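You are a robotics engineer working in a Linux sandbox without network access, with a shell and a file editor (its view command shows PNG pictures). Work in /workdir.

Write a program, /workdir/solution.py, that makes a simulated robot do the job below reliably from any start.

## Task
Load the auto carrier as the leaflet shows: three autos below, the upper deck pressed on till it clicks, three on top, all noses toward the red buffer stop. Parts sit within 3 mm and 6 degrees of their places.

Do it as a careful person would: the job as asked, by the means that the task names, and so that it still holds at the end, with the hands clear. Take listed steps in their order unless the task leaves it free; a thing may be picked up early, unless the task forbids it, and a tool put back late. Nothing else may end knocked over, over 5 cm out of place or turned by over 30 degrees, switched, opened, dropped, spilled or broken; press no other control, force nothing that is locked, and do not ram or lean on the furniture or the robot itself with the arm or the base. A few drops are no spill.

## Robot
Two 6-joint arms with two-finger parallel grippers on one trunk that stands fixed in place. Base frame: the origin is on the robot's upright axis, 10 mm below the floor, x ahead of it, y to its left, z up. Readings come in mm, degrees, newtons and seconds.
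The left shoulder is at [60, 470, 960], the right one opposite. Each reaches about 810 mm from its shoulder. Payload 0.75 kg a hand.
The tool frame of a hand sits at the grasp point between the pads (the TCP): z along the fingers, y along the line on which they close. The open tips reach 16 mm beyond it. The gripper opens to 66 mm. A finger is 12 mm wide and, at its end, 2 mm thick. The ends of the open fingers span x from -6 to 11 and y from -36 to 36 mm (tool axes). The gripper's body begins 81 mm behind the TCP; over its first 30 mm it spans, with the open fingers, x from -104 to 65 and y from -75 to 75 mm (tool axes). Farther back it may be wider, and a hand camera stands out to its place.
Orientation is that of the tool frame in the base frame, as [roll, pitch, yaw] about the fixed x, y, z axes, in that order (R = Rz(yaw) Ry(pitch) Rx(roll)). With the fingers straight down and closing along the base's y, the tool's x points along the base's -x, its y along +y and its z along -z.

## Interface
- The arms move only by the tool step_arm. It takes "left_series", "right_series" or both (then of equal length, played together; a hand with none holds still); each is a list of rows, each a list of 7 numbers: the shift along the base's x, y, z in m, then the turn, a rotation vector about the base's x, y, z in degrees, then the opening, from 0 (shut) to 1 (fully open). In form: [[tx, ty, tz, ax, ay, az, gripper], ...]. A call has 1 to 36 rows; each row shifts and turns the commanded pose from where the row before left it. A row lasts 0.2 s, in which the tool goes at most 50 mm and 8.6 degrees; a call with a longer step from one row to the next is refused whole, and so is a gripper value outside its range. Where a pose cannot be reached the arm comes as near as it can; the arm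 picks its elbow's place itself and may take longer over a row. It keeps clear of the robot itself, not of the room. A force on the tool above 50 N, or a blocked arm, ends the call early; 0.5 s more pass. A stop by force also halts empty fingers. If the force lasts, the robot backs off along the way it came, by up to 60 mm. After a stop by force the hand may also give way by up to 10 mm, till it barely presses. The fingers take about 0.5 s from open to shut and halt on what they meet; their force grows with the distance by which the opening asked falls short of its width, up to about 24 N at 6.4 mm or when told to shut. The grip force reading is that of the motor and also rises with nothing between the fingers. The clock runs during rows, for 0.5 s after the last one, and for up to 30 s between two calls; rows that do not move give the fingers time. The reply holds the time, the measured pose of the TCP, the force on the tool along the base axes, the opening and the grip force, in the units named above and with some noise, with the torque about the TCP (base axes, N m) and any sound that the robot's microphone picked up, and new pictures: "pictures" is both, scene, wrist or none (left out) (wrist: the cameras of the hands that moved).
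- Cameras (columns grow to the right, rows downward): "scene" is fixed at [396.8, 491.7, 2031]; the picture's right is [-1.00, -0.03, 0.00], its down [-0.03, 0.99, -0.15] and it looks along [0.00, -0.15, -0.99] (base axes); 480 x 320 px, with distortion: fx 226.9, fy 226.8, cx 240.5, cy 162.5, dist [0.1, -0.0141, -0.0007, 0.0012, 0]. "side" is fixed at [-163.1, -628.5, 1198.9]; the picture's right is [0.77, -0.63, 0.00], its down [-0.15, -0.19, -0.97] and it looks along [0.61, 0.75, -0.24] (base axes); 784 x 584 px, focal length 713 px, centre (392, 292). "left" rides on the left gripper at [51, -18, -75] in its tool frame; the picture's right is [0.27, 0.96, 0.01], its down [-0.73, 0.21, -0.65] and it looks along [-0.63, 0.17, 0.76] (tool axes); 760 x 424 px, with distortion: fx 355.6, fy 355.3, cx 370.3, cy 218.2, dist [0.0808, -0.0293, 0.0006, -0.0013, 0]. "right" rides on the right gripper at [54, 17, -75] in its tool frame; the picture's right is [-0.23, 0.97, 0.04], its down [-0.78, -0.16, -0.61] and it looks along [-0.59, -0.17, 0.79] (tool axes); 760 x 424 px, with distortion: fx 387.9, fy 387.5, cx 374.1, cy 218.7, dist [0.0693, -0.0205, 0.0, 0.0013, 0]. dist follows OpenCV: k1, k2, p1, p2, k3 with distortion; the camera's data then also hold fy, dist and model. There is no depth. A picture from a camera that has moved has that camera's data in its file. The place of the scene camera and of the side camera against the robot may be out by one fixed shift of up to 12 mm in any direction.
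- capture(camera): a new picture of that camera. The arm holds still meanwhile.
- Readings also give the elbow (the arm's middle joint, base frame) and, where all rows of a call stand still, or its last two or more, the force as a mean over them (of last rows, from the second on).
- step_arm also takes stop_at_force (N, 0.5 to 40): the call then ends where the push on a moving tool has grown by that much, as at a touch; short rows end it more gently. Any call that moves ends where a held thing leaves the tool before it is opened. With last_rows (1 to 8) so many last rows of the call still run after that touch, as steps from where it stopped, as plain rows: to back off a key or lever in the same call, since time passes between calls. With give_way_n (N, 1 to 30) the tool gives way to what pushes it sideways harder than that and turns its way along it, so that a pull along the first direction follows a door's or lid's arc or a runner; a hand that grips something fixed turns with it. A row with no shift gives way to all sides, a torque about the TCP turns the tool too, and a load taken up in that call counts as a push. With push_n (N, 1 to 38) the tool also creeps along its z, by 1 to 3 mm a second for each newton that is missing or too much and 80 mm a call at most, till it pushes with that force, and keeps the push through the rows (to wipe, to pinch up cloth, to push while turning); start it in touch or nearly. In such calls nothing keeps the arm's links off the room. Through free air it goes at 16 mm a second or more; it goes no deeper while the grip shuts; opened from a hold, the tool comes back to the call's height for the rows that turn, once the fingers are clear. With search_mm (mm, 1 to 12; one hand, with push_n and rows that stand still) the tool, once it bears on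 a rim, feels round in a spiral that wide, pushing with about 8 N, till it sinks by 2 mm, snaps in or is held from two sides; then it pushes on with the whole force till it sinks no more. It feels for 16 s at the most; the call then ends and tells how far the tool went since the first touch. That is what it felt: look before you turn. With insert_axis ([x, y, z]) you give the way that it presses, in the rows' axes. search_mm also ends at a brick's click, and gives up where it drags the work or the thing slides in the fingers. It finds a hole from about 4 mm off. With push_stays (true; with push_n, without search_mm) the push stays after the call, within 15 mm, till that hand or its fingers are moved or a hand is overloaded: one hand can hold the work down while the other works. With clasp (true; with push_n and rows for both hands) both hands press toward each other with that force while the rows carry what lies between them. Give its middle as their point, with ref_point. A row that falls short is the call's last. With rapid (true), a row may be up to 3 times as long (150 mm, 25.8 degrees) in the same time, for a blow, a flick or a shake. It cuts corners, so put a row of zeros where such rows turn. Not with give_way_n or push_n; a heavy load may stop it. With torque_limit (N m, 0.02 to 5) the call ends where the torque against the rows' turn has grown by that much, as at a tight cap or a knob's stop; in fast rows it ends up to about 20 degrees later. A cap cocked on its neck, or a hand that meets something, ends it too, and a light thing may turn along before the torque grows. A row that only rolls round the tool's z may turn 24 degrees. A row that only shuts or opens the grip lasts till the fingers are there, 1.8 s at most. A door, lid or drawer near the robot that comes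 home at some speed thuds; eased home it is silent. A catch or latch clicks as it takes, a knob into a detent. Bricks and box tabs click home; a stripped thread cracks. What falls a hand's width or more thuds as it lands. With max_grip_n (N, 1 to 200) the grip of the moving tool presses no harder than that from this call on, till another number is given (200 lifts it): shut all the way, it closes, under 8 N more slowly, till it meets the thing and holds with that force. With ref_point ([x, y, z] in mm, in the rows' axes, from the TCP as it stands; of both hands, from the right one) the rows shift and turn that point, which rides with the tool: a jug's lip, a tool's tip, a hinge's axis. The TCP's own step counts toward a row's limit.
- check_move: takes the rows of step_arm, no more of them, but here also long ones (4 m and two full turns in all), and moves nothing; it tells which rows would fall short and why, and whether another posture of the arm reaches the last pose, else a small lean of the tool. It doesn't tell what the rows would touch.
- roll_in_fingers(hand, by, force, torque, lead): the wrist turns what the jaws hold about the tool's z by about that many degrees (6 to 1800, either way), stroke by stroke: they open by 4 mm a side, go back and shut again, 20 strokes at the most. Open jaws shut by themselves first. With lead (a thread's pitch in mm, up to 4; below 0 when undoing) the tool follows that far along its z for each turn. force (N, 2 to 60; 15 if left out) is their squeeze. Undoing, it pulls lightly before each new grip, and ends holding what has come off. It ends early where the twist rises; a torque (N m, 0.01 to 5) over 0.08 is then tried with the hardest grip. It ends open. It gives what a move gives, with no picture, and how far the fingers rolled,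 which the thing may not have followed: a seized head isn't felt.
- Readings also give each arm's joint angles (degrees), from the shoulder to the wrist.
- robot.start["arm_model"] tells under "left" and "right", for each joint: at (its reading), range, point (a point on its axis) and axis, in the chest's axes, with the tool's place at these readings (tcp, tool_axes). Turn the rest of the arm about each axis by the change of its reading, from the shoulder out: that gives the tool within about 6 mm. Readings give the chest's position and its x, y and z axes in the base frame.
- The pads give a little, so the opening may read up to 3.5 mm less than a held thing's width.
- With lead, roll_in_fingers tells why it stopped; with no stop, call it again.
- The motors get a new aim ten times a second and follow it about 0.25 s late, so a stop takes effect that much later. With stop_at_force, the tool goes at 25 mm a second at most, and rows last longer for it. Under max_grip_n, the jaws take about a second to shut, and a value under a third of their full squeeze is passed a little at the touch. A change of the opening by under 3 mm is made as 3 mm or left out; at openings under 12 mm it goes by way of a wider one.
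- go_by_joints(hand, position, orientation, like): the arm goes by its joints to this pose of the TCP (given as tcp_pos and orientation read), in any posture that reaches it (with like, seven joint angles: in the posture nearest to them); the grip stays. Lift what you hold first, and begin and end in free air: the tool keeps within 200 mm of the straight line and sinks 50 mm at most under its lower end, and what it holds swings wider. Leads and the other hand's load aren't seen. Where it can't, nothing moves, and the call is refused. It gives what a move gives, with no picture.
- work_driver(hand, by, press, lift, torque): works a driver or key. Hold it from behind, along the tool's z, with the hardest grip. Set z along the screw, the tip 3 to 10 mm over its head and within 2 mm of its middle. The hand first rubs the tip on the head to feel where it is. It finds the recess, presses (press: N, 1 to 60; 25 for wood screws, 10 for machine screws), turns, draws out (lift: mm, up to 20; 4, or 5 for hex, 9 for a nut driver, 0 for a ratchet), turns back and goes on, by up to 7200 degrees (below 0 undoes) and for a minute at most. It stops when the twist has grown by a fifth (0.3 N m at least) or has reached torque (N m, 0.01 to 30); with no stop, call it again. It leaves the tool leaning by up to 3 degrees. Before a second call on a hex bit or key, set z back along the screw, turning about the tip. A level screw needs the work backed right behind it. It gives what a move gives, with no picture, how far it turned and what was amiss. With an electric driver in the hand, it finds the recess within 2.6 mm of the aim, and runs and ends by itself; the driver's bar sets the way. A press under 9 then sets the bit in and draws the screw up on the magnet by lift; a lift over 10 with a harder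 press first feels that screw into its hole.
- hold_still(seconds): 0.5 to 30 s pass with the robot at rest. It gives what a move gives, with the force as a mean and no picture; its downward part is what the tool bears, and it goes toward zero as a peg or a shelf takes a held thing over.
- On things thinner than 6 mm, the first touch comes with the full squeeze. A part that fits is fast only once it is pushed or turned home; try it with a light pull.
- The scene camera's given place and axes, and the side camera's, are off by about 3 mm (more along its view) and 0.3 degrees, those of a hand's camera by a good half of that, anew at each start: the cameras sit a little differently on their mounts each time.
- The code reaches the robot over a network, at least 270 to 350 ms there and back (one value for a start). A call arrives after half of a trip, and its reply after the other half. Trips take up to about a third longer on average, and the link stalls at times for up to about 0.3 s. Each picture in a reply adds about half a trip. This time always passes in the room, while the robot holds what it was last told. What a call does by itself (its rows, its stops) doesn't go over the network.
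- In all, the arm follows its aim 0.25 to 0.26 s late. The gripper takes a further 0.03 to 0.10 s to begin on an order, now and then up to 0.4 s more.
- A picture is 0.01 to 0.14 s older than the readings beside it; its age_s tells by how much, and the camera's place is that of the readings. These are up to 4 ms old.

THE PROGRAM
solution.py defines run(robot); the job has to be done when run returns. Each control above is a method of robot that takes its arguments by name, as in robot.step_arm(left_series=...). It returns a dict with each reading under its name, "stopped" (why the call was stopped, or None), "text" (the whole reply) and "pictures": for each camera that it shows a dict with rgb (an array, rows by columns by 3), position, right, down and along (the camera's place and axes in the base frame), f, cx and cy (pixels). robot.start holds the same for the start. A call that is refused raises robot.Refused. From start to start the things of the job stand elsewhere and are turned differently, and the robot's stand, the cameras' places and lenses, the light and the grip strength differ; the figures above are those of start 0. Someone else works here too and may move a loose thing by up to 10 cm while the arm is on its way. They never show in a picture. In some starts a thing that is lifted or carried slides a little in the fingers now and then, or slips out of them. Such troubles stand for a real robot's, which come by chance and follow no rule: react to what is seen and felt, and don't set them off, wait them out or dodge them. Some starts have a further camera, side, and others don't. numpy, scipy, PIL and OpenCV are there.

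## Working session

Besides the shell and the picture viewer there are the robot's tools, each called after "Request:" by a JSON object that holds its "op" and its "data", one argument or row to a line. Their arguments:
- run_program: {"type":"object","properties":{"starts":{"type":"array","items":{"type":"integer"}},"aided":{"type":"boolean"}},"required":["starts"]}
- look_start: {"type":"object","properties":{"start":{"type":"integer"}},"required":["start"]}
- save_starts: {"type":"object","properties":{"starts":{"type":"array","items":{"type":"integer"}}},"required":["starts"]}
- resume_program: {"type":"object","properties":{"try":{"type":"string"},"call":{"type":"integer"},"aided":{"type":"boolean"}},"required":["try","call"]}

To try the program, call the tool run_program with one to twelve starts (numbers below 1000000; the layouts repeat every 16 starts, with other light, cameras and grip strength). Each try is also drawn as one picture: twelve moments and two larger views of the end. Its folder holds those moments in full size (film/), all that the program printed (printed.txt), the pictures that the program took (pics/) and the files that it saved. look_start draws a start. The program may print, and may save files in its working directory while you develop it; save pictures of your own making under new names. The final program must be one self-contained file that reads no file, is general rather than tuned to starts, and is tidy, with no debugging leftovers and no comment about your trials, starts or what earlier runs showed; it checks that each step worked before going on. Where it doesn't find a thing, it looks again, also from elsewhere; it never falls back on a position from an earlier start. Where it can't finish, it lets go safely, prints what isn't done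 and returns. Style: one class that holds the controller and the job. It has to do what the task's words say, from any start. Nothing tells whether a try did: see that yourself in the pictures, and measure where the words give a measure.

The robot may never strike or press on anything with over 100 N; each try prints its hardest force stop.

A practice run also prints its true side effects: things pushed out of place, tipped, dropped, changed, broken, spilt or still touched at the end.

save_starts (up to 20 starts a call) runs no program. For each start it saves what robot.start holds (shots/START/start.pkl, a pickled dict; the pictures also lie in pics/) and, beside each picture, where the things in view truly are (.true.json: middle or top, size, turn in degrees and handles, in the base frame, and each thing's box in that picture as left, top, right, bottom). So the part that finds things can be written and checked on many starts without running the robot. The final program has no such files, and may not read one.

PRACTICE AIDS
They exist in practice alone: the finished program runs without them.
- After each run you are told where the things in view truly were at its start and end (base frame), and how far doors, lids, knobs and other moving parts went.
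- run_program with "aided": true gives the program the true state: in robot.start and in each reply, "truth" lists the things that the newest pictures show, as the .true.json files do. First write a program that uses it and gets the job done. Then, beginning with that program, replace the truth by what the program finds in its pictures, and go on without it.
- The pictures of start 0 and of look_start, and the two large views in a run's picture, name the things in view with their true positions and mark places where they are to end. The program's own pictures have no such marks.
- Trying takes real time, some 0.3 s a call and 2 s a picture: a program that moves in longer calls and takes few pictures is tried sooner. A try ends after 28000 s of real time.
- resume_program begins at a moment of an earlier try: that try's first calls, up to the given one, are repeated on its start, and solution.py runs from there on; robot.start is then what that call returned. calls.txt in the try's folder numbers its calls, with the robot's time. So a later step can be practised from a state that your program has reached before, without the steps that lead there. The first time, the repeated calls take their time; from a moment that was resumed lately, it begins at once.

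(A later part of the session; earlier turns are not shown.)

View /workdir/view/a.png

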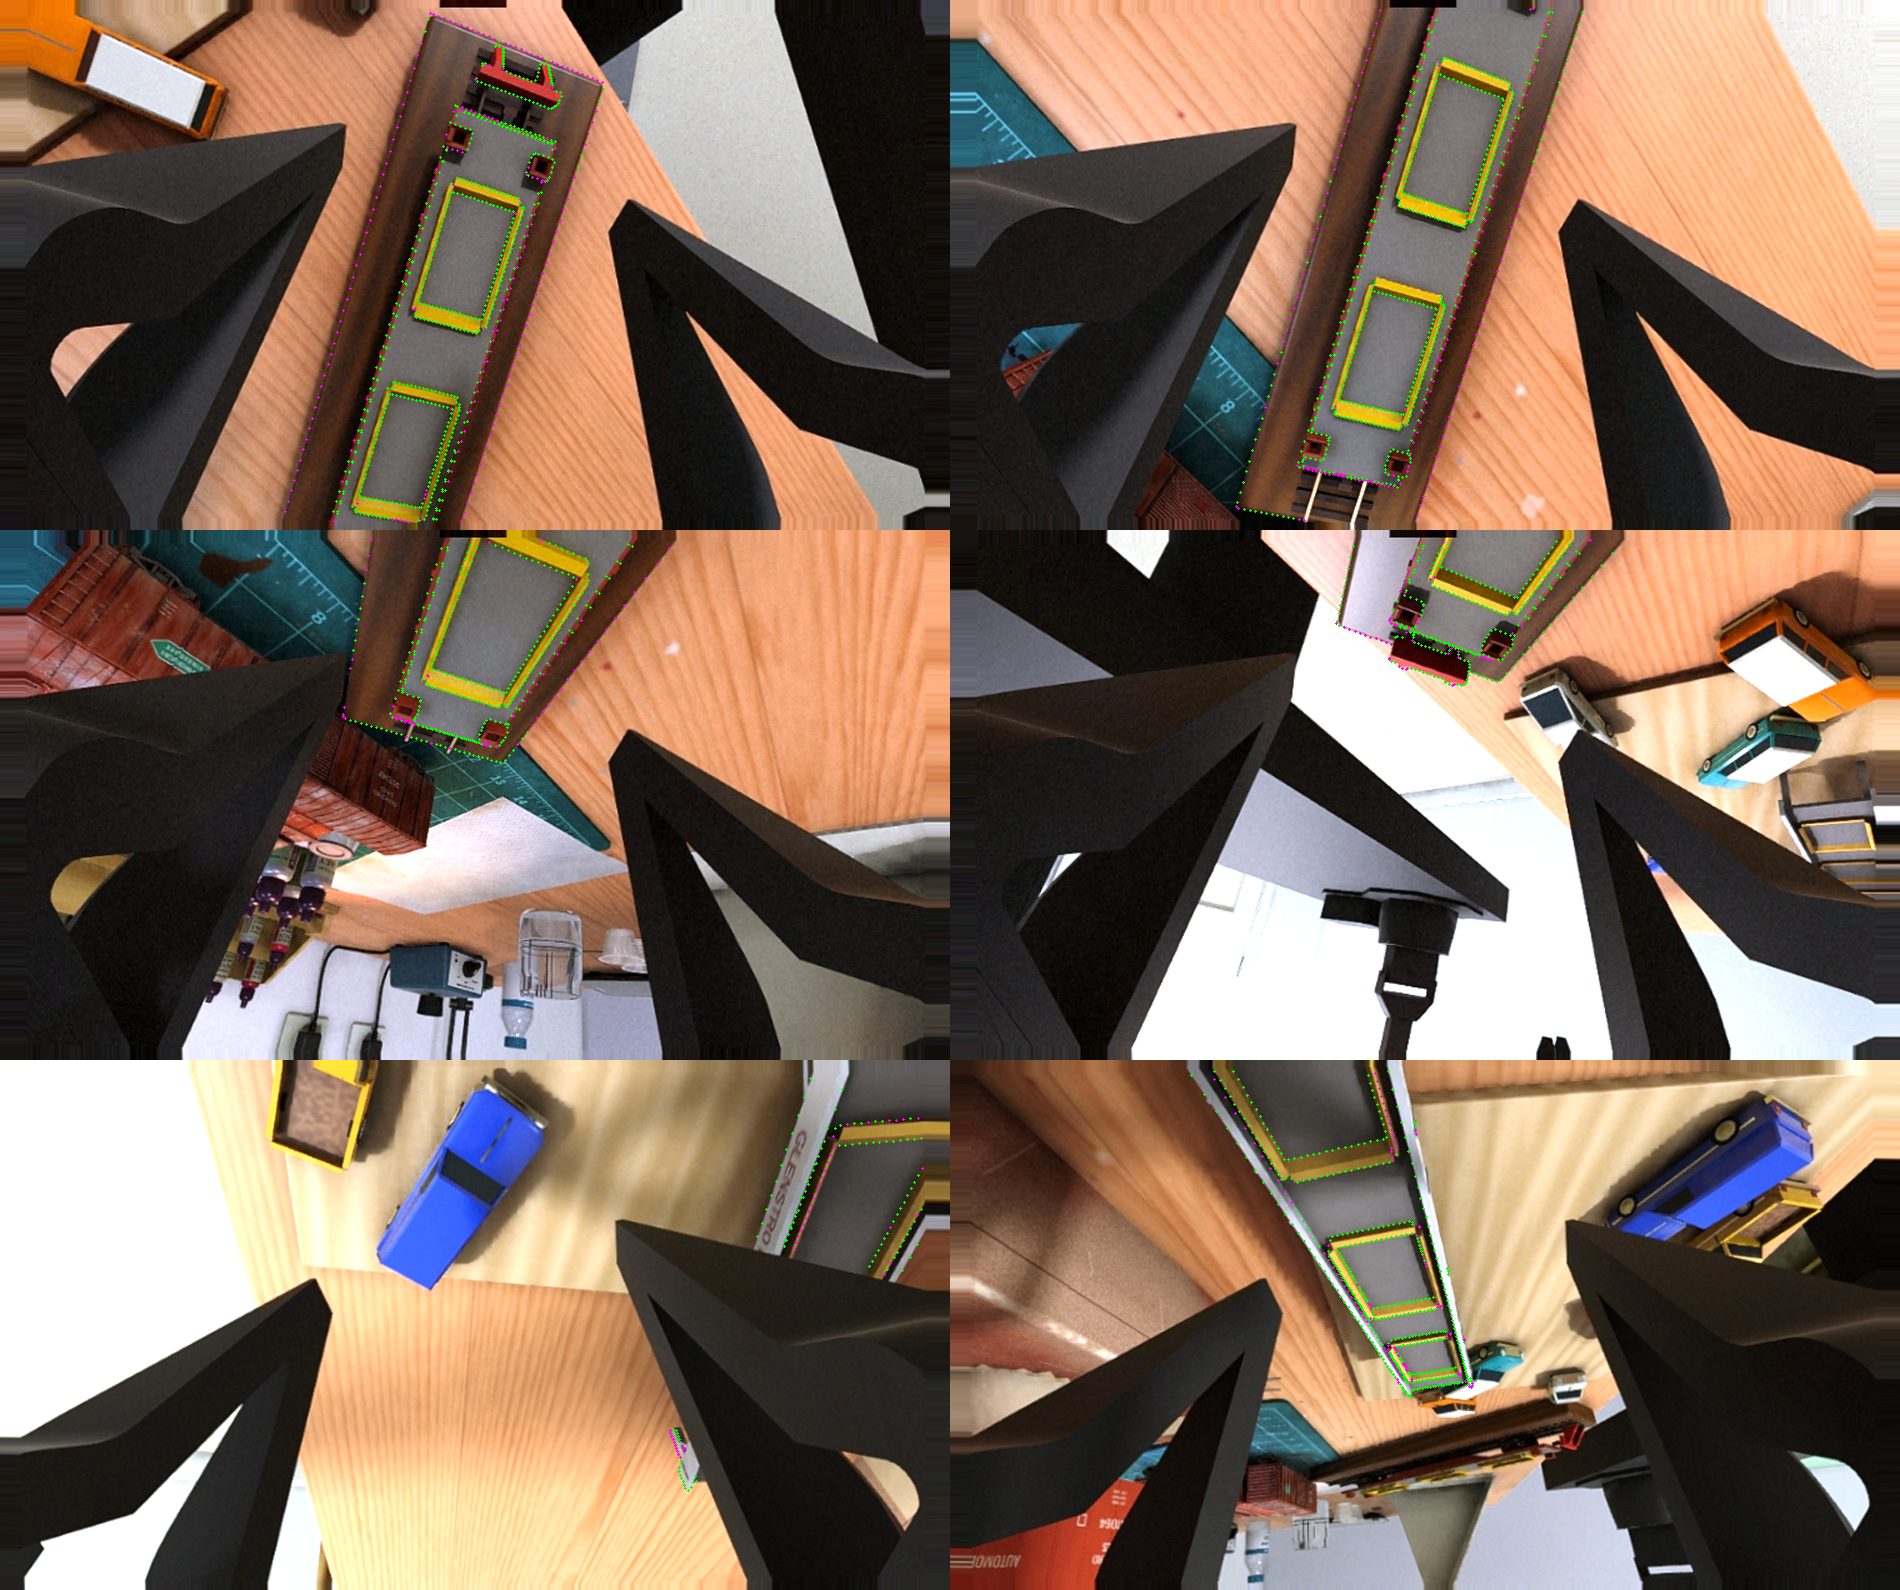

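View /workdir/view/b.png

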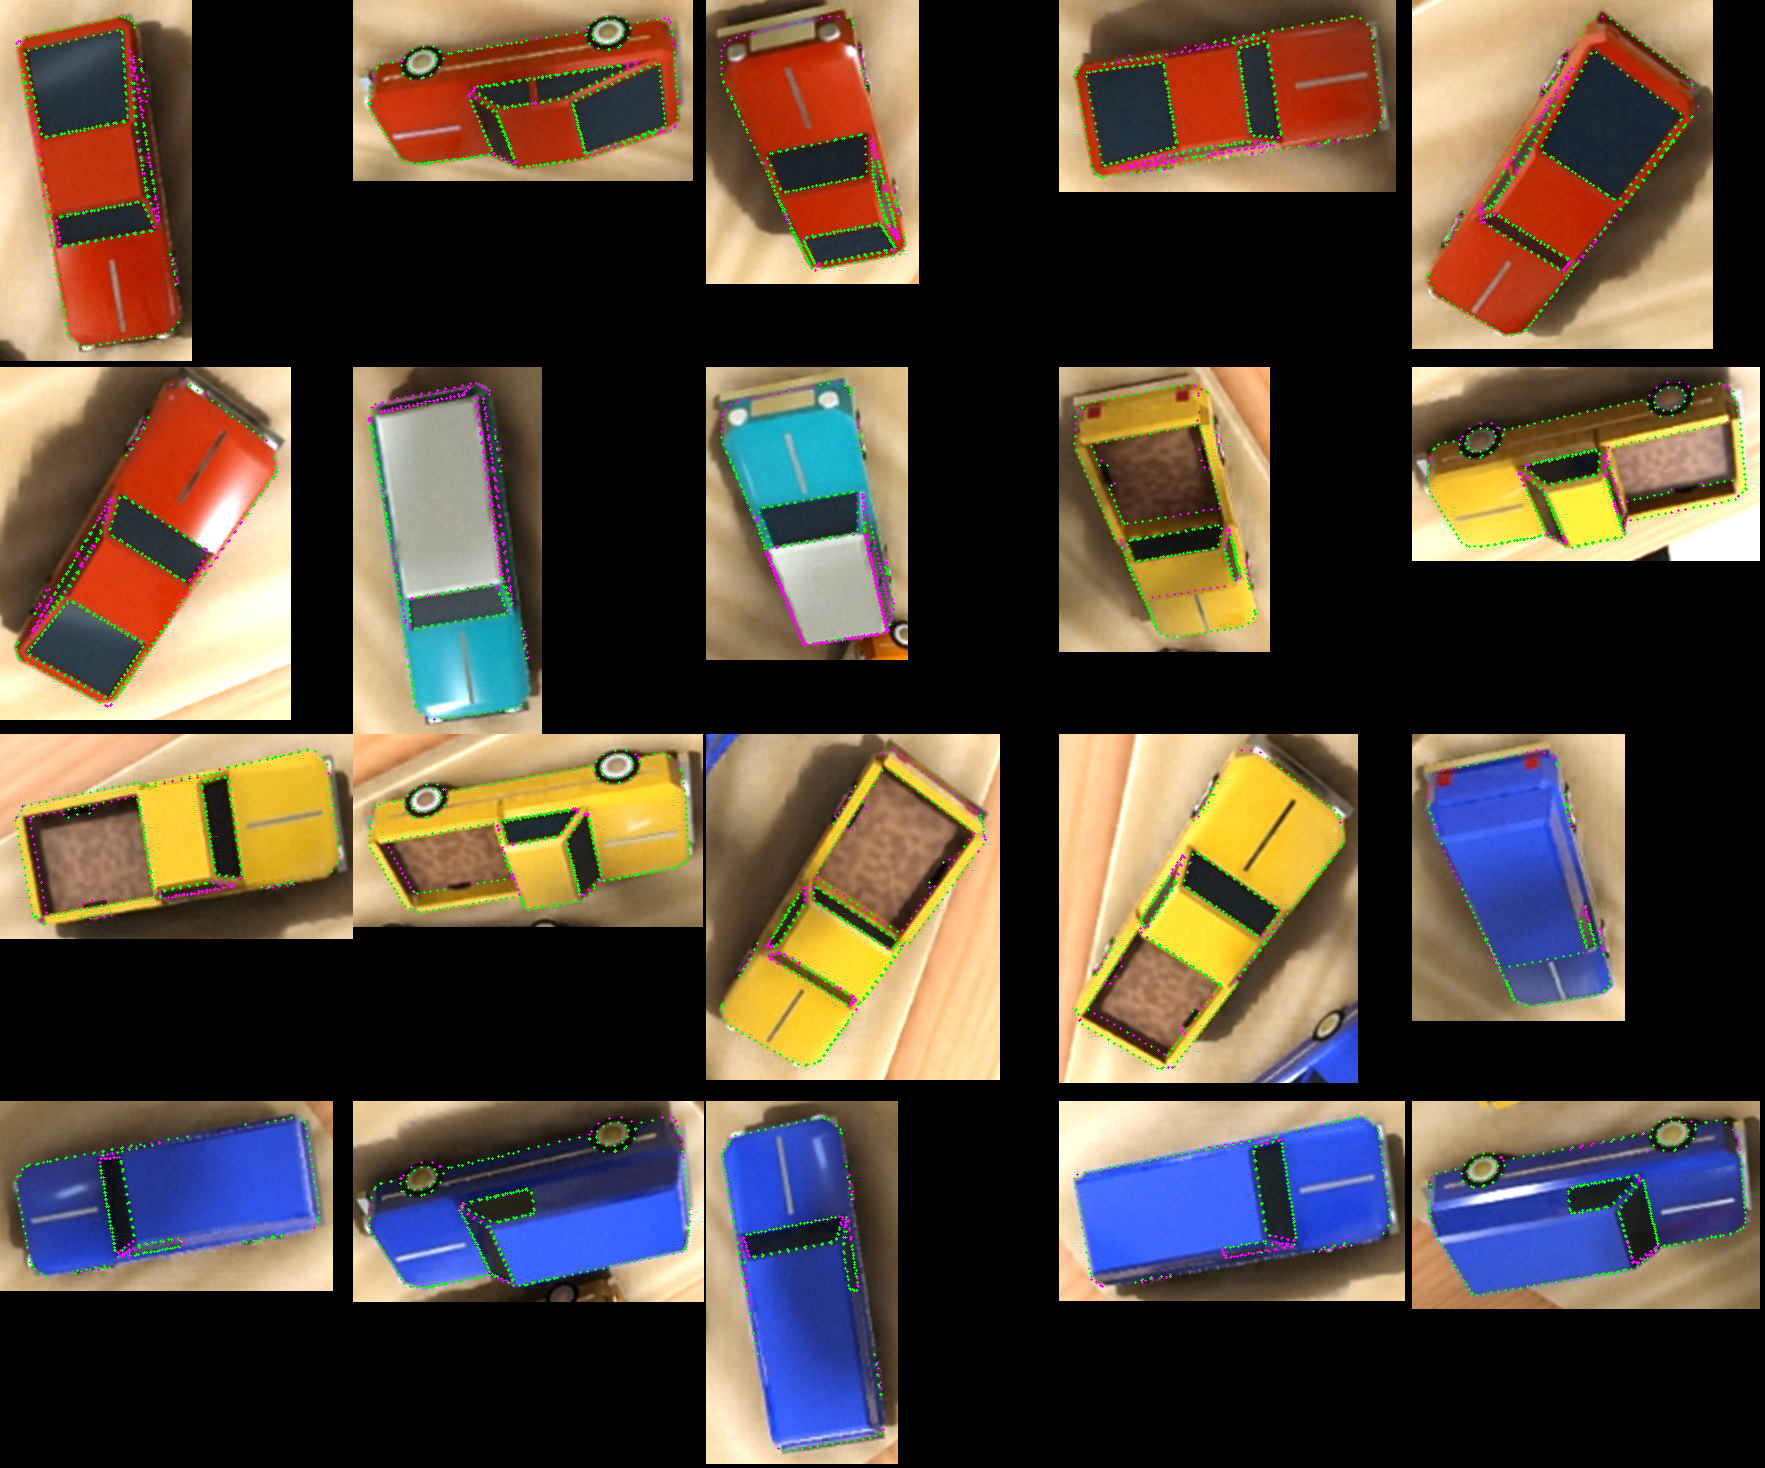

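```bash
cd /workdir && ls -la . dev tools runs view | head -120
```

```text
.:
total 48
drwxr-xr-x  9 agent agent 4096 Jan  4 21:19 .
drwxr-xr-x 22 root  root  4096 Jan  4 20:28 ..
drwxr-xr-x  2 agent agent 4096 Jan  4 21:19 dev
drwxr-xr-x  2 agent agent 4096 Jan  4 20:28 pics
drwxr-xr-x  7 agent agent 4096 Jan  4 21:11 runs
drwxr-xr-x 18 agent agent 4096 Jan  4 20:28 shots
-rw-r--r--  1 agent agent 7435 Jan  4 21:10 solution.py
drwxr-xr-x  3 agent agent 4096 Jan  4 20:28 start0
drwxr-xr-x  2 agent agent 4096 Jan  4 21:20 tools
drwxr-xr-x  2 agent agent 4096 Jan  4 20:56 view

dev:
total 24
drwxr-xr-x 2 agent agent 4096 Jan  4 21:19 .
drwxr-xr-x 9 agent agent 4096 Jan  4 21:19 ..
-rw-r--r-- 1 agent agent 1622 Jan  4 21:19 geom.py
-rw-r--r-- 1 agent agent 8763 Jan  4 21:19 vision.py

runs:
total 28
drwxr-xr-x 7 agent agent 4096 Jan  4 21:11 .
drwxr-xr-x 9 agent agent 4096 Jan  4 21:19 ..
drwxr-xr-x 4 agent agent 4096 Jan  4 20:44 003_start0
drwxr-xr-x 4 agent agent 4096 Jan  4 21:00 004_start0
drwxr-xr-x 4 agent agent 4096 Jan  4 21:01 004_start17
drwxr-xr-x 4 agent agent 4096 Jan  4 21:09 005_start0
drwxr-xr-x 4 agent agent 4096 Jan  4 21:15 006_start0

tools:
total 704
drwxr-xr-x 2 agent agent   4096 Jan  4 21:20 .
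drwxr-xr-x 9 agent agent   4096 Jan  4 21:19 ..
-rw-r--r-- 1 agent agent   5929 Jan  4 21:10 base.py
-rw-r--r-- 1 agent agent    261 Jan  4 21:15 logs.py
-rw-r--r-- 1 agent agent   1658 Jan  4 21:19 mk1.py
-rw-r--r-- 1 agent agent   3216 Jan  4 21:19 mk2.py
-rw-r--r-- 1 agent agent    616 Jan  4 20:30 mont.py
-rw-r--r-- 1 agent agent 661194 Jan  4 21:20 obs.pkl
-rw-r--r-- 1 agent agent   1030 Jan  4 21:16 ortho.py
-rw-r--r-- 1 agent agent   5574 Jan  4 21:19 pmodels.py
-rw-r--r-- 1 agent agent    645 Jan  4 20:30 summ.py
-rw-r--r-- 1 agent agent   4349 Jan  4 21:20 val.json

view:
total 24104
drwxr-xr-x 2 agent agent    4096 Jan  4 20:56 .
drwxr-xr-x 9 agent agent    4096 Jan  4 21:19 ..
-rw-r--r-- 1 agent agent 4297523 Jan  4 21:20 a.png
-rw-r--r-- 1 agent agent 2109522 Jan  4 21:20 b.png
-rw-r--r-- 1 agent agent 3613149 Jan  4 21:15 c.png
-rw-r--r-- 1 agent agent 3073124 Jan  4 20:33 lefts.png
-rw-r--r-- 1 agent agent 2955978 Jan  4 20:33 rights.png
-rw-r--r-- 1 agent agent 4163472 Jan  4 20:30 scenes.png
-rw-r--r-- 1 agent agent 4441940 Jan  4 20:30 sides.png
```

```bash
cd /workdir && cat dev/geom.py dev/vision.py
```

```text
from types import SimpleNamespace as Record

import cv2
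import numpy as np
from scipy.optimize import least_squares
from scipy.spatial import ConvexHull
from scipy.spatial.transform import Rotation

# ---- BEGIN
# ----------------------------------------------------------------- poses

def pose(place=(0, 0, 0), turn=(0, 0, 0)):
    """The 4x4 pose with this place and this rotation vector (degrees)."""
    T = np.eye(4)
    T[:3, :3] = cv2.Rodrigues(np.radians(np.array(turn, float)))[0]
    T[:3, 3] = place
    return T


def shift(x=0.0, y=0.0, z=0.0):
    return pose(place=(x, y, z))


def turn(x=0.0, y=0.0, z=0.0):
    return pose(turn=(x, y, z))


def inv(T):
    return np.linalg.inv(T)


def apply(T, points):
    return np.asarray(points, float) @ T[:3, :3].T + T[:3, 3]


def twist(T):
    """A pose as six numbers: its place and its rotation vector."""
    return np.r_[T[:3, 3], Rotation.from_matrix(T[:3, :3]).as_rotvec(degrees=True)]


def gap(A, B):
    """The shift and the turn, both in base axes, that lead from pose A to pose B."""
    return np.r_[B[:3, 3] - A[:3, 3], twist(B @ inv(A))[3:]]


def moved(T, step):
    """The pose T after a shift and a turn that are given in base axes."""
    return shift(*T[:3, 3]) @ pose(step[:3], step[3:]) @ shift(*-T[:3, 3]) @ T


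def scaled(T, factor):
    """The same pose with its place in other units."""
    T = T.copy()
    T[:3, 3] *= factor
    return T


def heading(T):
    return np.degrees(np.arctan2(T[1, 0], T[0, 0]))


def tilt(T):
    return np.degrees(np.arccos(np.clip(T[2, 2], -1, 1)))


def norm(v):
    return np.linalg.norm(v, axis=-1)
from geom import *
# ---- BEGIN
# ---------------------------------------------------------------- shapes

PAINT = {
    "red": (150, 28, 22), "orange": (205, 105, 20), "yellow": (195, 160, 35),
    "teal": (25, 125, 125), "blue": (32, 55, 150), "white": (185, 185, 180),
    "glass": (26, 32, 37), "tyre": (18, 18, 18), "load bed": (100, 72, 52),
    "chock": (170, 135, 25), "floor": (95, 95, 95), "sill": (155, 158, 162),
    "oxide": (100, 40, 32), "buffer": (165, 25, 22), "plinth": (58, 38, 30),
    "finger": (30, 30, 30),
}


def box(x0, x1, y0, y1, z0, z1):
    return [(x, y, z) for x in (x0, x1) for y in (y0, y1) for z in (z0, z1)]


def across(*points):
    """These corners together with their mirror images on the other flank."""
    return [(x, side * y, z) for x, y, z in points for side in (1, -1)]


def shape(solids):
    """A body made of convex solids, each given as (paint, corners)."""
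    planes, first, spots, ways = [], [], [], []
    for _, corners in solids:
        hull = ConvexHull(corners)
        first.append(len(planes))
        planes.extend(np.unique(hull.equations.round(5), axis=0))
        for i, k in np.ndindex(hull.neighbors.shape):
            j = hull.neighbors[i, k]
            if i < j and hull.equations[i, :3] @ hull.equations[j, :3] < 0.999:
                a, b = hull.points[np.delete(hull.simplices[i], k)]
                length = norm(b - a)
                count = int(min(length / 1.4, 4 * np.sqrt(length)))
                spots += [a + (b - a) * (n + 0.5) / count for n in range(count)]
                ways += [(b - a) / length] * count
    return Record(solids=[np.array(c, float) for _, c in solids],
                  paints=np.array([list(PAINT).index(p) for p, _ in solids]),
                  planes=np.array(planes), first=np.array(first),
                  spots=np.array(spots), ways=np.array(ways))


def cast(body, eye, rays):
    """For each ray from the eye: where it meets the body (in ray lengths) and on which paint."""
    room = -(body.planes[:, :3] @ eye + body.planes[:, 3]).astype(np.float32)
    slope = body.planes[:, :3].astype(np.float32) @ rays.T.astype(np.float32)
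    reach = room[:, None] / (slope + 1e-12)
    depth, paint = np.full(len(rays), np.inf), np.full(len(rays), -1)
    for a, b, colour in zip(body.first, [*body.first[1:], None], body.paints):
        enter = np.where(slope[a:b] < 0, reach[a:b], -np.inf).max(0)
        leave = np.where(slope[a:b] < 0, np.inf, reach[a:b]).min(0)
        hit = (enter < leave) & (enter < depth) & (enter > 0)
        depth[hit], paint[hit] = enter[hit], colour
    return depth, paint


# -------------------------------------------------------------- pictures

def tone(rgb):
    """Colours as two hue axes and a damped brightness, so that shade changes them little."""
    axes = np.array([[0.707, -0.707, 0], [0.408, 0.408, -0.816], [0.13, 0.13, 0.13]], np.float32)
    return np.log(np.maximum(np.asarray(rgb, np.float32), 0) + 10) @ axes.T


TONES = tone(list(PAINT.values()))


def develop(picture, gains=1.0):
    """A picture freed of lens distortion and colour cast, with its lens matrix."""
    K = np.array([[picture["f"], 0, picture["cx"] - 0.5],
                  [0, picture.get("fy", picture["f"]), picture["cy"] - 0.5], [0, 0, 1]])
    rgb = np.asarray(picture["rgb"], np.float32)
    size = rgb.shape[1::-1]
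    lens = np.array(picture.get("dist", np.zeros(5)), float)
    u, v = cv2.initUndistortRectifyMap(K, lens, None, K, size, cv2.CV_32F)
    rgb = cv2.remap(rgb, u, v, cv2.INTER_LINEAR, borderMode=cv2.BORDER_REPLICATE)
    clear = (u > 1) & (v > 1) & (u < size[0] - 2) & (v < size[1] - 2)
    return Record(rgb=rgb * np.float32(gains), K=K, clear=clear.astype(np.uint8))


def project(view, points):
    """Pixels of points that are given in the camera's frame."""
    p = points @ view.K.T
    return p[..., :2] / np.maximum(p[..., 2:], 1.0)


def sample(image, pixels):
    """The image's values at these pixels (rows by columns by 2); zero outside it."""
    return cv2.remap(image, pixels.astype(np.float32), None, cv2.INTER_LINEAR)


def outline(view, body, T, margin=0):
    """The mask of the pixels that a body covers."""
    mask = np.zeros(view.clear.shape, np.uint8)
    for corners in body.solids:
        pixels = np.clip(project(view, apply(T, corners)), -2e4, 2e4)
        cv2.fillConvexPoly(mask, cv2.convexHull(pixels.round().astype(np.int32)), 1)
    return cv2.dilate(mask, np.ones((2 * margin + 1,) * 2, np.uint8))


def visible_edges(view, body, T, clear):
    """The body's edge points at which one paint meets another, or the background, in this view."""
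    spots = apply(T, body.spots)
    keep = (spots[:, 2] > 10) & (sample(clear, project(view, spots)[None])[0] > 0)
    spots, ways = body.spots[keep], body.ways[keep]
    eye = inv(T)[:3, 3]
    rays = spots - eye
    aside = np.cross(rays, ways)
    facing = norm(aside) / norm(rays)
    aside *= (0.6 / view.K[0, 0] / np.maximum(facing, 1e-6))[:, None]
    depth, paint = cast(body, eye, np.r_[rays - aside, rays + aside])
    depth, paint = depth.reshape(2, -1), paint.reshape(2, -1)
    behind = (1 - depth.min(0)) * norm(rays)
    good = (paint[0] != paint[1]) & (np.abs(behind) < 2.0) & (facing > 0.25)
    return Record(spots=spots[good], ways=ways[good], paints=paint[:, good], index=np.flatnonzero(keep)[good])


def edge_matches(view, edges, T, clear, reach):
    """Across each edge point: where the picture has edges, and how well their colours suit it."""
    spots = apply(T, edges.spots)
    pixels = project(view, spots)
    along = project(view, apply(T, edges.spots + edges.ways)) - pixels
    weight = np.minimum(norm(along) / 2, 1)
    along /= norm(along)[:, None]
    normal = np.c_[-along[:, 1], along[:, 0]]
    steps = np.arange(-reach - 2, reach + 2.1, 0.5)
    lines = pixels[:, None] + steps[:, None] * normal[:, None]
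    rgb = sum(sample(view.rgb, lines + k * along[:, None]) for k in (-1.2, 0, 1.2)) / 3
    seen = sample(clear, lines) > 0
    slope = norm(rgb[:, 4:] + rgb[:, 3:-1] - rgb[:, 1:-3] - rgb[:, :-4])
    low, mid, high = slope[:, 1:-3], slope[:, 2:-2], slope[:, 3:-1]
    peak = (mid > low) & (mid >= high) & (mid > 10) & seen[:, :-8] & seen[:, 8:]
    offset = steps[4:-4] + 0.25 * (high - low) / np.maximum(2 * mid - low - high, 1e-3) * peak
    tones = tone(rgb)
    known = edges.paints >= 0
    apart = norm(tones - TONES[edges.paints][:, :, None])
    both = known.all(0)
    apart = np.where(both[:, None], apart, np.minimum(apart, 1.0) * known[:, :, None])
    contrast = np.where(both, norm(TONES[edges.paints[0]] - TONES[edges.paints[1]]), 0.4)
    side = (apart[0] - apart[1]) / contrast[:, None]
    sharp = mid / np.maximum(cv2.dilate(slope, np.ones((1, 9)))[:, 2:-2], 1)
    suit = np.clip(side[:, 8:] - side[:, :-8], 0, 1) * peak * sharp
    pull = normal @ view.K[:2, :2] / spots[:, 2:]
    pull = np.c_[pull, -(pull * spots[:, :2]).sum(1) / spots[:, 2]] @ T[:3, :3]
    jacobian = np.c_[pull, np.radians(np.cross(edges.spots, pull))]
    return Record(offset=offset, suit=suit, weight=weight, jacobian=jacobian, pixels=pixels, normal=normal)


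def fit(view, body, guess, doubt, clear, reaches=(10, 5, 3), start=None):
    """Lay a body's edges on the picture's, near a guessed pose in the camera's frame.

    doubt gives how far off the guess may be, along and about the body's axes. The result has
    the pose, the share of the visible edges that were met, and the information on the pose.
    """
    T = guess if start is None else start
    prior = np.diag(1 / np.square(doubt, dtype=float))
    for reach in reaches:
        edges = visible_edges(view, body, T, clear)
        if len(edges.spots) < 12:
            return Record(pose=T, share=0.0, count=0, info=np.zeros((6, 6)))
        match = edge_matches(view, edges, T, clear, reach)
        J, drift, step = match.jacobian, twist(inv(guess) @ T), np.zeros(6)
        for width in np.geomspace(reach / 2, max(reach / 6, 0.6), 8):
            miss = match.offset - (J @ step)[:, None]
            votes = match.suit ** 2 * np.exp(-0.5 * (miss / width) ** 2)
            total = votes.sum(1)
            aim = (votes * match.offset).sum(1) / (total + 1e-9)
            weight = match.weight * total / (total + 0.15) / (1 + width ** 2)
            info = J.T @ (J * weight[:, None])
            step = np.linalg.solve(info + prior, J.T @ (weight * aim) - prior @ drift)
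        T = T @ pose(step[:3], step[3:])
    miss = match.offset - (J @ step)[:, None]
    met = (np.minimum(2 * match.suit, 1) * np.exp(-0.5 * miss ** 2)).max(1)
    return Record(pose=T, share=np.average(met, weights=match.weight), count=met @ match.weight, info=info,
                  dbg=(edges, match, aim, weight, step, met))
```

```bash
cd /workdir && cat tools/pmodels.py tools/val.json
```

```text
from vision import *
VAL={}
def P(n,v): return VAL.setdefault(n,v)
def bays(z):
    S=[]
    for k in(-1,0,1):
        c=k*72
        for e in(1,-1):
            w=P('ck_w',10.8);h=P('ck_h',2.4)
            S.append(('chock',across((c+e*P('ck_in',18.5),w,z),(c+e*P('ck_top',21),w,z+h),(c+e*P('ck_out',23.4),w,z+h),(c+e*P('ck_out',23.4),w,z))))
            h=P('rl_h',2.4);l=P('rl_l',21)
            S.append(('chock',[(c+x,e*y,z+zz) for x in(-l,l) for y,zz in((P('rl_in',10.8),0),(P('rl_top',12.2),h),(P('rl_out',12.7),h),(P('rl_out',12.7),0))]))
    return S
def carrier():
    L=P('fl_l',116);W=P('fl_w',17);l=P('fl_gl',115);w=P('fl_gw',16)
    S=[('oxide',box(-L,L,-W,W,P('fl_b',-4),P('fl_t',-.1))),('floor',box(-l,l,-w,w,-1,0))]+bays(0)
    for a in(1,-1):
        for b in(1,-1):
            x=a*P('so_x',108);y=b*P('so_y',14);r=P('so_r',3.2)
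            S.append(('oxide',box(x-r,x+r,y-r,y+r,0,P('so_h',5))))
    w=P('pl_w',35)
    S.append(('plinth',box(P('pl_0',-150),P('pl_1',150),-w,w,P('pl_b',-32),P('pl_t',-17))))
    w=P('bu_w',13)
    S.append(('buffer',box(P('bu_0',126),P('bu_1',129.5),-w,w,P('bu_b',-2),P('bu_t',7))))
    for b in(1,-1):
        S.append(('buffer',[(x,b*y,z) for y in(P('st_0',7),P('st_1',9.5)) for x,z in((P('bu_1',129.5),P('st_t',5)),(P('st_x',131),P('st_t',5)),(P('st_e',143),P('st_b',-13)),(P('bu_1',129.5),P('st_b',-13)))]))
    return S
def deck():
    f=P('dk_f',22.5);L=P('dk_l',114);i=P('dk_in',15.3);o=P('dk_out',16.7);b=P('dk_b',18)
    S=[('floor',box(-P('dk_fl',113.5),P('dk_fl',113.5),-i,i,f-1.5,f))]+bays(f)
    for e in(1,-1):
        S.append(('sill',box(-L,L,e*i,e*o,b,26)))
        for x in(-P('lg_x',108),-P('lg_m',36),P('lg_m',36),P('lg_x',108)):
            r=P('lg_r',1.4);y=e*P('lg_y',14.5)
            S.append(('sill',box(x-r,x+r,y-r,y+r,P('lg_z',0) if abs(x)>50 else P('lg_zm',0),f-1.6)))
    return S
def pane(pts,d): return pts+[tuple(np.add(p,d)) for p in pts]
def auto(paint,kind):
    w=P('b_w',10.3);lo=P('b_lo',2.4);sh=P('b_sh',9.4);top=P('b_top',11);tw=P('b_tw',9.2)
    nose=[(P('n_x',28),P('n_w',8),P('n_lo',3)),(P('n_x',28),P('n_w',8),P('n_z',8.6)),(P('n_x2',26),w,lo),(P('n_x2',26),w,P('n_sh',9)),(P('n_x2',26),tw,P('n_top',10.2))]
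    ring=lambda x:[(x,w,lo),(x,w,sh),(x,tw,top)]
    tail=ring(P('t_x2',-26.5))+[(P('t_x',-28),P('t_w',8.8),P('t_lo',3)),(P('t_x',-28),P('t_w',8.8),P('t_z',10))]
    k=kind[0]+'_'
    d=dict(coupe=(-26,-9,4,10,7.8,16),wagon=(-27.5,-26,6,11.5,8.2,16),van=(-27.5,-26.5,6,11.5,8,16.4),pickup=(-4,-3,6,11.5,7.8,16.4))[kind]
    r0,r1,f1,f0,rw,rz=[P(k+n,v) for n,v in zip('r0 r1 f1 f0 rw rz'.split(),d)]
    if kind=='pickup':
        S=[(paint,across(*nose,*ring(11),*ring(r0)))]
        i=P('p_in',9);h=P('p_h',11);t=P('p_t',-26.6)
        S+=[(paint,box(t,r0,e*i,e*w,lo,h)) for e in(1,-1)]+[(paint,box(P('p_t2',-28),t,-P('p_tw',9.3),P('p_tw',9.3),lo,h)),('load bed',box(t,r0,-i,i,3,P('p_f',7)))]
    else: S=[(paint,across(*nose,*ring(11),*tail))]
    S.append((paint,across((r0,tw,top),(r1,rw,rz),(f1,rw,rz),(f0,tw,top))))
    def lerp(a,b,t): return a+(b-a)*t
    def screen(x0,x1,n,sg,t0=.06,t1=.92):
        t0=P(k+n+'t0',t0*10)/10;t1=P(k+n+'t1',t1*10)/10
        return ('glass',pane(across((lerp(x0,x1,t0)+sg*.1,P(k+n+'w0',8.5),lerp(top,rz,t0)+.1),(lerp(x0,x1,t1)+sg*.1,P(k+n+'w1',7.3),lerp(top,rz,t1)+.1)),(-sg*.2,0,-.2)))
    S.append(screen(f0,f1,'ws',1))
    if kind!='van': S.append(screen(r0,r1,'rs',-1))
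    d=dict(coupe=(-22,-8,3,8.5),wagon=(-26,-25,5,10),van=(-3,-3,5,10),pickup=(-3,-2,5,10))[kind]
    xs=[P(k+'sw%d'%i,v) for i,v in enumerate(d)]
    t0=P(k+'swt0',.6)/10;t1=P(k+'swt1',8.6)/10
    for e in(1,-1):
        S.append(('glass',pane([(x,e*(lerp(tw,rw,t)+.15),lerp(top,rz,t)) for x,t in zip(xs,(t0,t1,t1,t0))],(0,-e*.3,0))))
        for x in(17.5,-17.5):
            a=np.radians(np.arange(15,360,30))
            S.append(('tyre',[(x+P('wh_r',4.1)*np.cos(t),e*y,4+P('wh_r',4.1)*np.sin(t)) for t in a for y in(8,P('wh_y',10.6))]))
            S.append(('white',[(x+P('wh_r2',2.8)*np.cos(t),e*y,4+P('wh_r2',2.8)*np.sin(t)) for t in a for y in(10,P('wh_y',10.6)+.1)]))
    if kind=='wagon': S.append(('white',box(P('wr0',-26),P('wr1',6),-P('wrw',8.3),P('wrw',8.3),rz-.2,P('wrz',16.4))))
    return S
KIND={'red':'coupe','white':'coupe','teal':'wagon','orange':'wagon','yellow':'pickup','blue':'van'}
def solids(n): return carrier() if n=='carrier' else deck() if n=='deck' else auto(n,KIND[n])
def short(n): return {'auto carrier':'carrier','upper deck':'deck'}.get(n, n.split()[0] if n.split()[0] in KIND and ' model ' in n else None)
def true_pose(t):
    n=short(t['name']); s=t['size'][0]/{'carrier':300,'deck':228}.get(n,58.4)
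    z=t['centre'][2]+{'carrier':12.5,'deck':-13}.get(n,-8.2)*s
    return shift(*t['centre'][:2],z)@turn(z=t['yaw'])
def cam_pose(c):
    T=np.eye(4);T[:3,:3]=Rotation.from_matrix(np.c_[c['right'],c['down'],c['along']]).as_matrix();T[:3,3]=c['position'];return T
def draw(view,res,k=2,crop=True,gain=1.4):
    im=cv2.resize(np.clip(view.rgb[...,::-1]*gain,0,255).astype(np.uint8),None,fx=k,fy=k,interpolation=cv2.INTER_CUBIC)
    A=[]
    for r in (res if isinstance(res,list) else [res]):
        if not hasattr(r,'dbg'): continue
        e,m,aim,w,st,met=r.dbg
        px=(project(view,apply(r.pose,e.spots))+.5)*k-.5;A.append(px)
        for p,g in zip(px,met): cv2.circle(im,(int(round(p[0])),int(round(p[1]))),1,(0,255,0) if g>.5 else (255,0,255),-1)
    if crop and A:
        A=np.vstack(A);a=np.maximum(A.min(0)-15,0).astype(int);b=(A.max(0)+15).astype(int);im=im[a[1]:b[1],a[0]:b[0]].copy()
    return im
{"fl_l": 118.11845041222787, "fl_w": 18.28070944138781, "fl_gl": 117.05881433795643, "fl_gw": 17.036747496922036, "fl_b": -2.719070022215827, "fl_t": -0.703725193060286, "ck_w": 11.407571318812368, "ck_h": 2.2587574304596534, "ck_in": 19.367953464471288, "ck_top": 21.38388022273362, "ck_out": 23.916925659737725, "rl_h": 3.808260023471865, "rl_l": 21.558382259586498, "rl_in": 11.420708334485713, "rl_top": 12.846180104463249, "rl_out": 12.832635942437959, "so_x": 107.87866952234579, "so_y": 14.35353222055912, "so_r": 3.4112138206003406, "so_h": 4.167341247323318, "pl_w": 34.81771762529279, "pl_0": -149.97046793011933, "pl_1": 149.6513171440734, "pl_b": -32.0, "pl_t": -19.123225306108154, "bu_w": 13.976038141209495, "bu_0": 129.669148310778, "bu_1": 132.98062823809133, "bu_b": -6.82704002215442, "bu_t": 1.37495942096347, "st_0": 7.38665191715383, "st_1": 10.089635899774114, "st_t":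 2.6269501508982893, "st_x": 130.97117964364364, "st_e": 145.5312542828091, "st_b": -13.209871514266702, "dk_f": 22.542474263354777, "dk_l": 113.91973298837495, "dk_in": 15.50853356468632, "dk_out": 17.03987012624976, "dk_b": 16.94588531724147, "dk_fl": 113.8524253298062, "lg_x": 108.09559419131334, "lg_m": 36.077938152481906, "lg_r": 0.9452119536118787, "lg_y": 15.605981820212874, "lg_z": 1.3842523262245983, "lg_zm": 1.3190114276261051, "b_w": 10.986722139592523, "b_lo": 2.647228736911147, "b_sh": 7.46945311372593, "b_top": 11.07623633827216, "b_tw": 9.964501679606267, "n_x": 28.58624175764156, "n_w": 8.449101387684946, "n_lo": 3.991339004751685, "n_z": 10.469077023559027, "n_x2": 26.313984005685025, "n_sh": 9.850266597850212, "n_top": 10.530419183330107, "t_x2": -27.576855040092443, "t_x": -28.823294333709637, "t_w": 8.79258427661715, "t_lo": 0.8758855772172855, "t_z": 8.461402310315895, "c_r0": -25.305834560979523, "c_r1": -9.872384748432967, "c_f1": 4.041223819481379, "c_f0": 9.215743057260317, "c_rw": 8.8921512764752, "c_rz": 15.996924804936745, "c_wst0": -0.03552052442470395, "c_wst1": 9.936847437583125, "c_wsw0": 8.990223985124427, "c_wsw1": 7.792805450952987, "c_rst0": -0.45957601669445025, "c_rst1": 10.01444934669244, "c_rsw0": 8.928395396392542, "c_rsw1": 7.703752340282277, "c_sw0": -22.644344534002578, "c_sw1": -8.302493748389328, "c_sw2": 2.9346821596427706, "c_sw3": 8.311491717555255, "c_swt0": 0.3567616130959547, "c_swt1": 9.863300774873826, "wh_y": 11.086021299469461, "wh_r": 4.226637725160173, "wh_r2": 2.9068123743623553, "w_r0": -27.542033368044915, "w_r1": -25.29830797763639, "w_f1": 5.969091492745321, "w_f0": 11.27399435190811, "w_rw": 9.171134268295981, "w_rz": 16.073457332380322, "w_wst0": -0.018045254829338053, "w_wst1": 9.895598613498825, "w_wsw0":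 9.057739592569428, "w_wsw1": 7.9023274523129166, "w_rst0": 0.16681804278759457, "w_rst1": 9.798325164823995, "w_rsw0": 9.035783027901896, "w_rsw1": 7.6422198164150235, "w_sw0": -26.111569335301194, "w_sw1": -25.007377174187855, "w_sw2": 5.2192463359995225, "w_sw3": 10.341812183853667, "w_swt0": 0.04858459461060765, "w_swt1": 9.892250581167444, "wr0": -25.33155130565428, "wr1": 5.96165871167921, "wrw": 9.117836396447304, "wrz": 15.96916050540594, "p_r0": -4.695971744180965, "p_r1": -4.1943467582340475, "p_f1": 7.089227661689861, "p_f0": 11.298598345468214, "p_rw": 8.998503911777648, "p_rz": 15.947220584490536, "p_in": 9.45833101694484, "p_h": 10.659698948810332, "p_t": -27.19174356266047, "p_t2": -28.716080020453543, "p_tw": 9.26066769120952, "p_f": 6.98678869414152, "p_wst0": -0.11785046400424254, "p_wst1": 10.01321822447958, "p_wsw0": 8.918658373993992, "p_wsw1": 7.879828000193753, "p_rst0": 0.24815517683562527, "p_rst1": 10.095810166262627, "p_rsw0": 9.088272657314707, "p_rsw1": 7.7714044107126075, "p_sw0": -3.9840487891291985, "p_sw1": -3.0671112177001687, "p_sw2": 5.966420464850808, "p_sw3": 10.214024223136235, "p_swt0": 0.23937825175482275, "p_swt1": 9.828816453031857, "v_r0": -28.03552995491191, "v_r1": -26.601300062997506, "v_f1": 6.4035042220192855, "v_f0": 11.307403470739366, "v_rw": 8.950856665058428, "v_rz": 16.06615654895259, "v_wst0": 0.0055248783541935655, "v_wst1": 10.009992462759556, "v_wsw0": 9.212637437412866, "v_wsw1": 7.750935000477936, "v_sw0": -2.000242521147821, "v_sw1": -2.0119664708312524, "v_sw2": 5.366085077551424, "v_sw3": 11.147302693303262, "v_swt0": 0.14798747158069858, "v_swt1": 9.924727559029234}
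```

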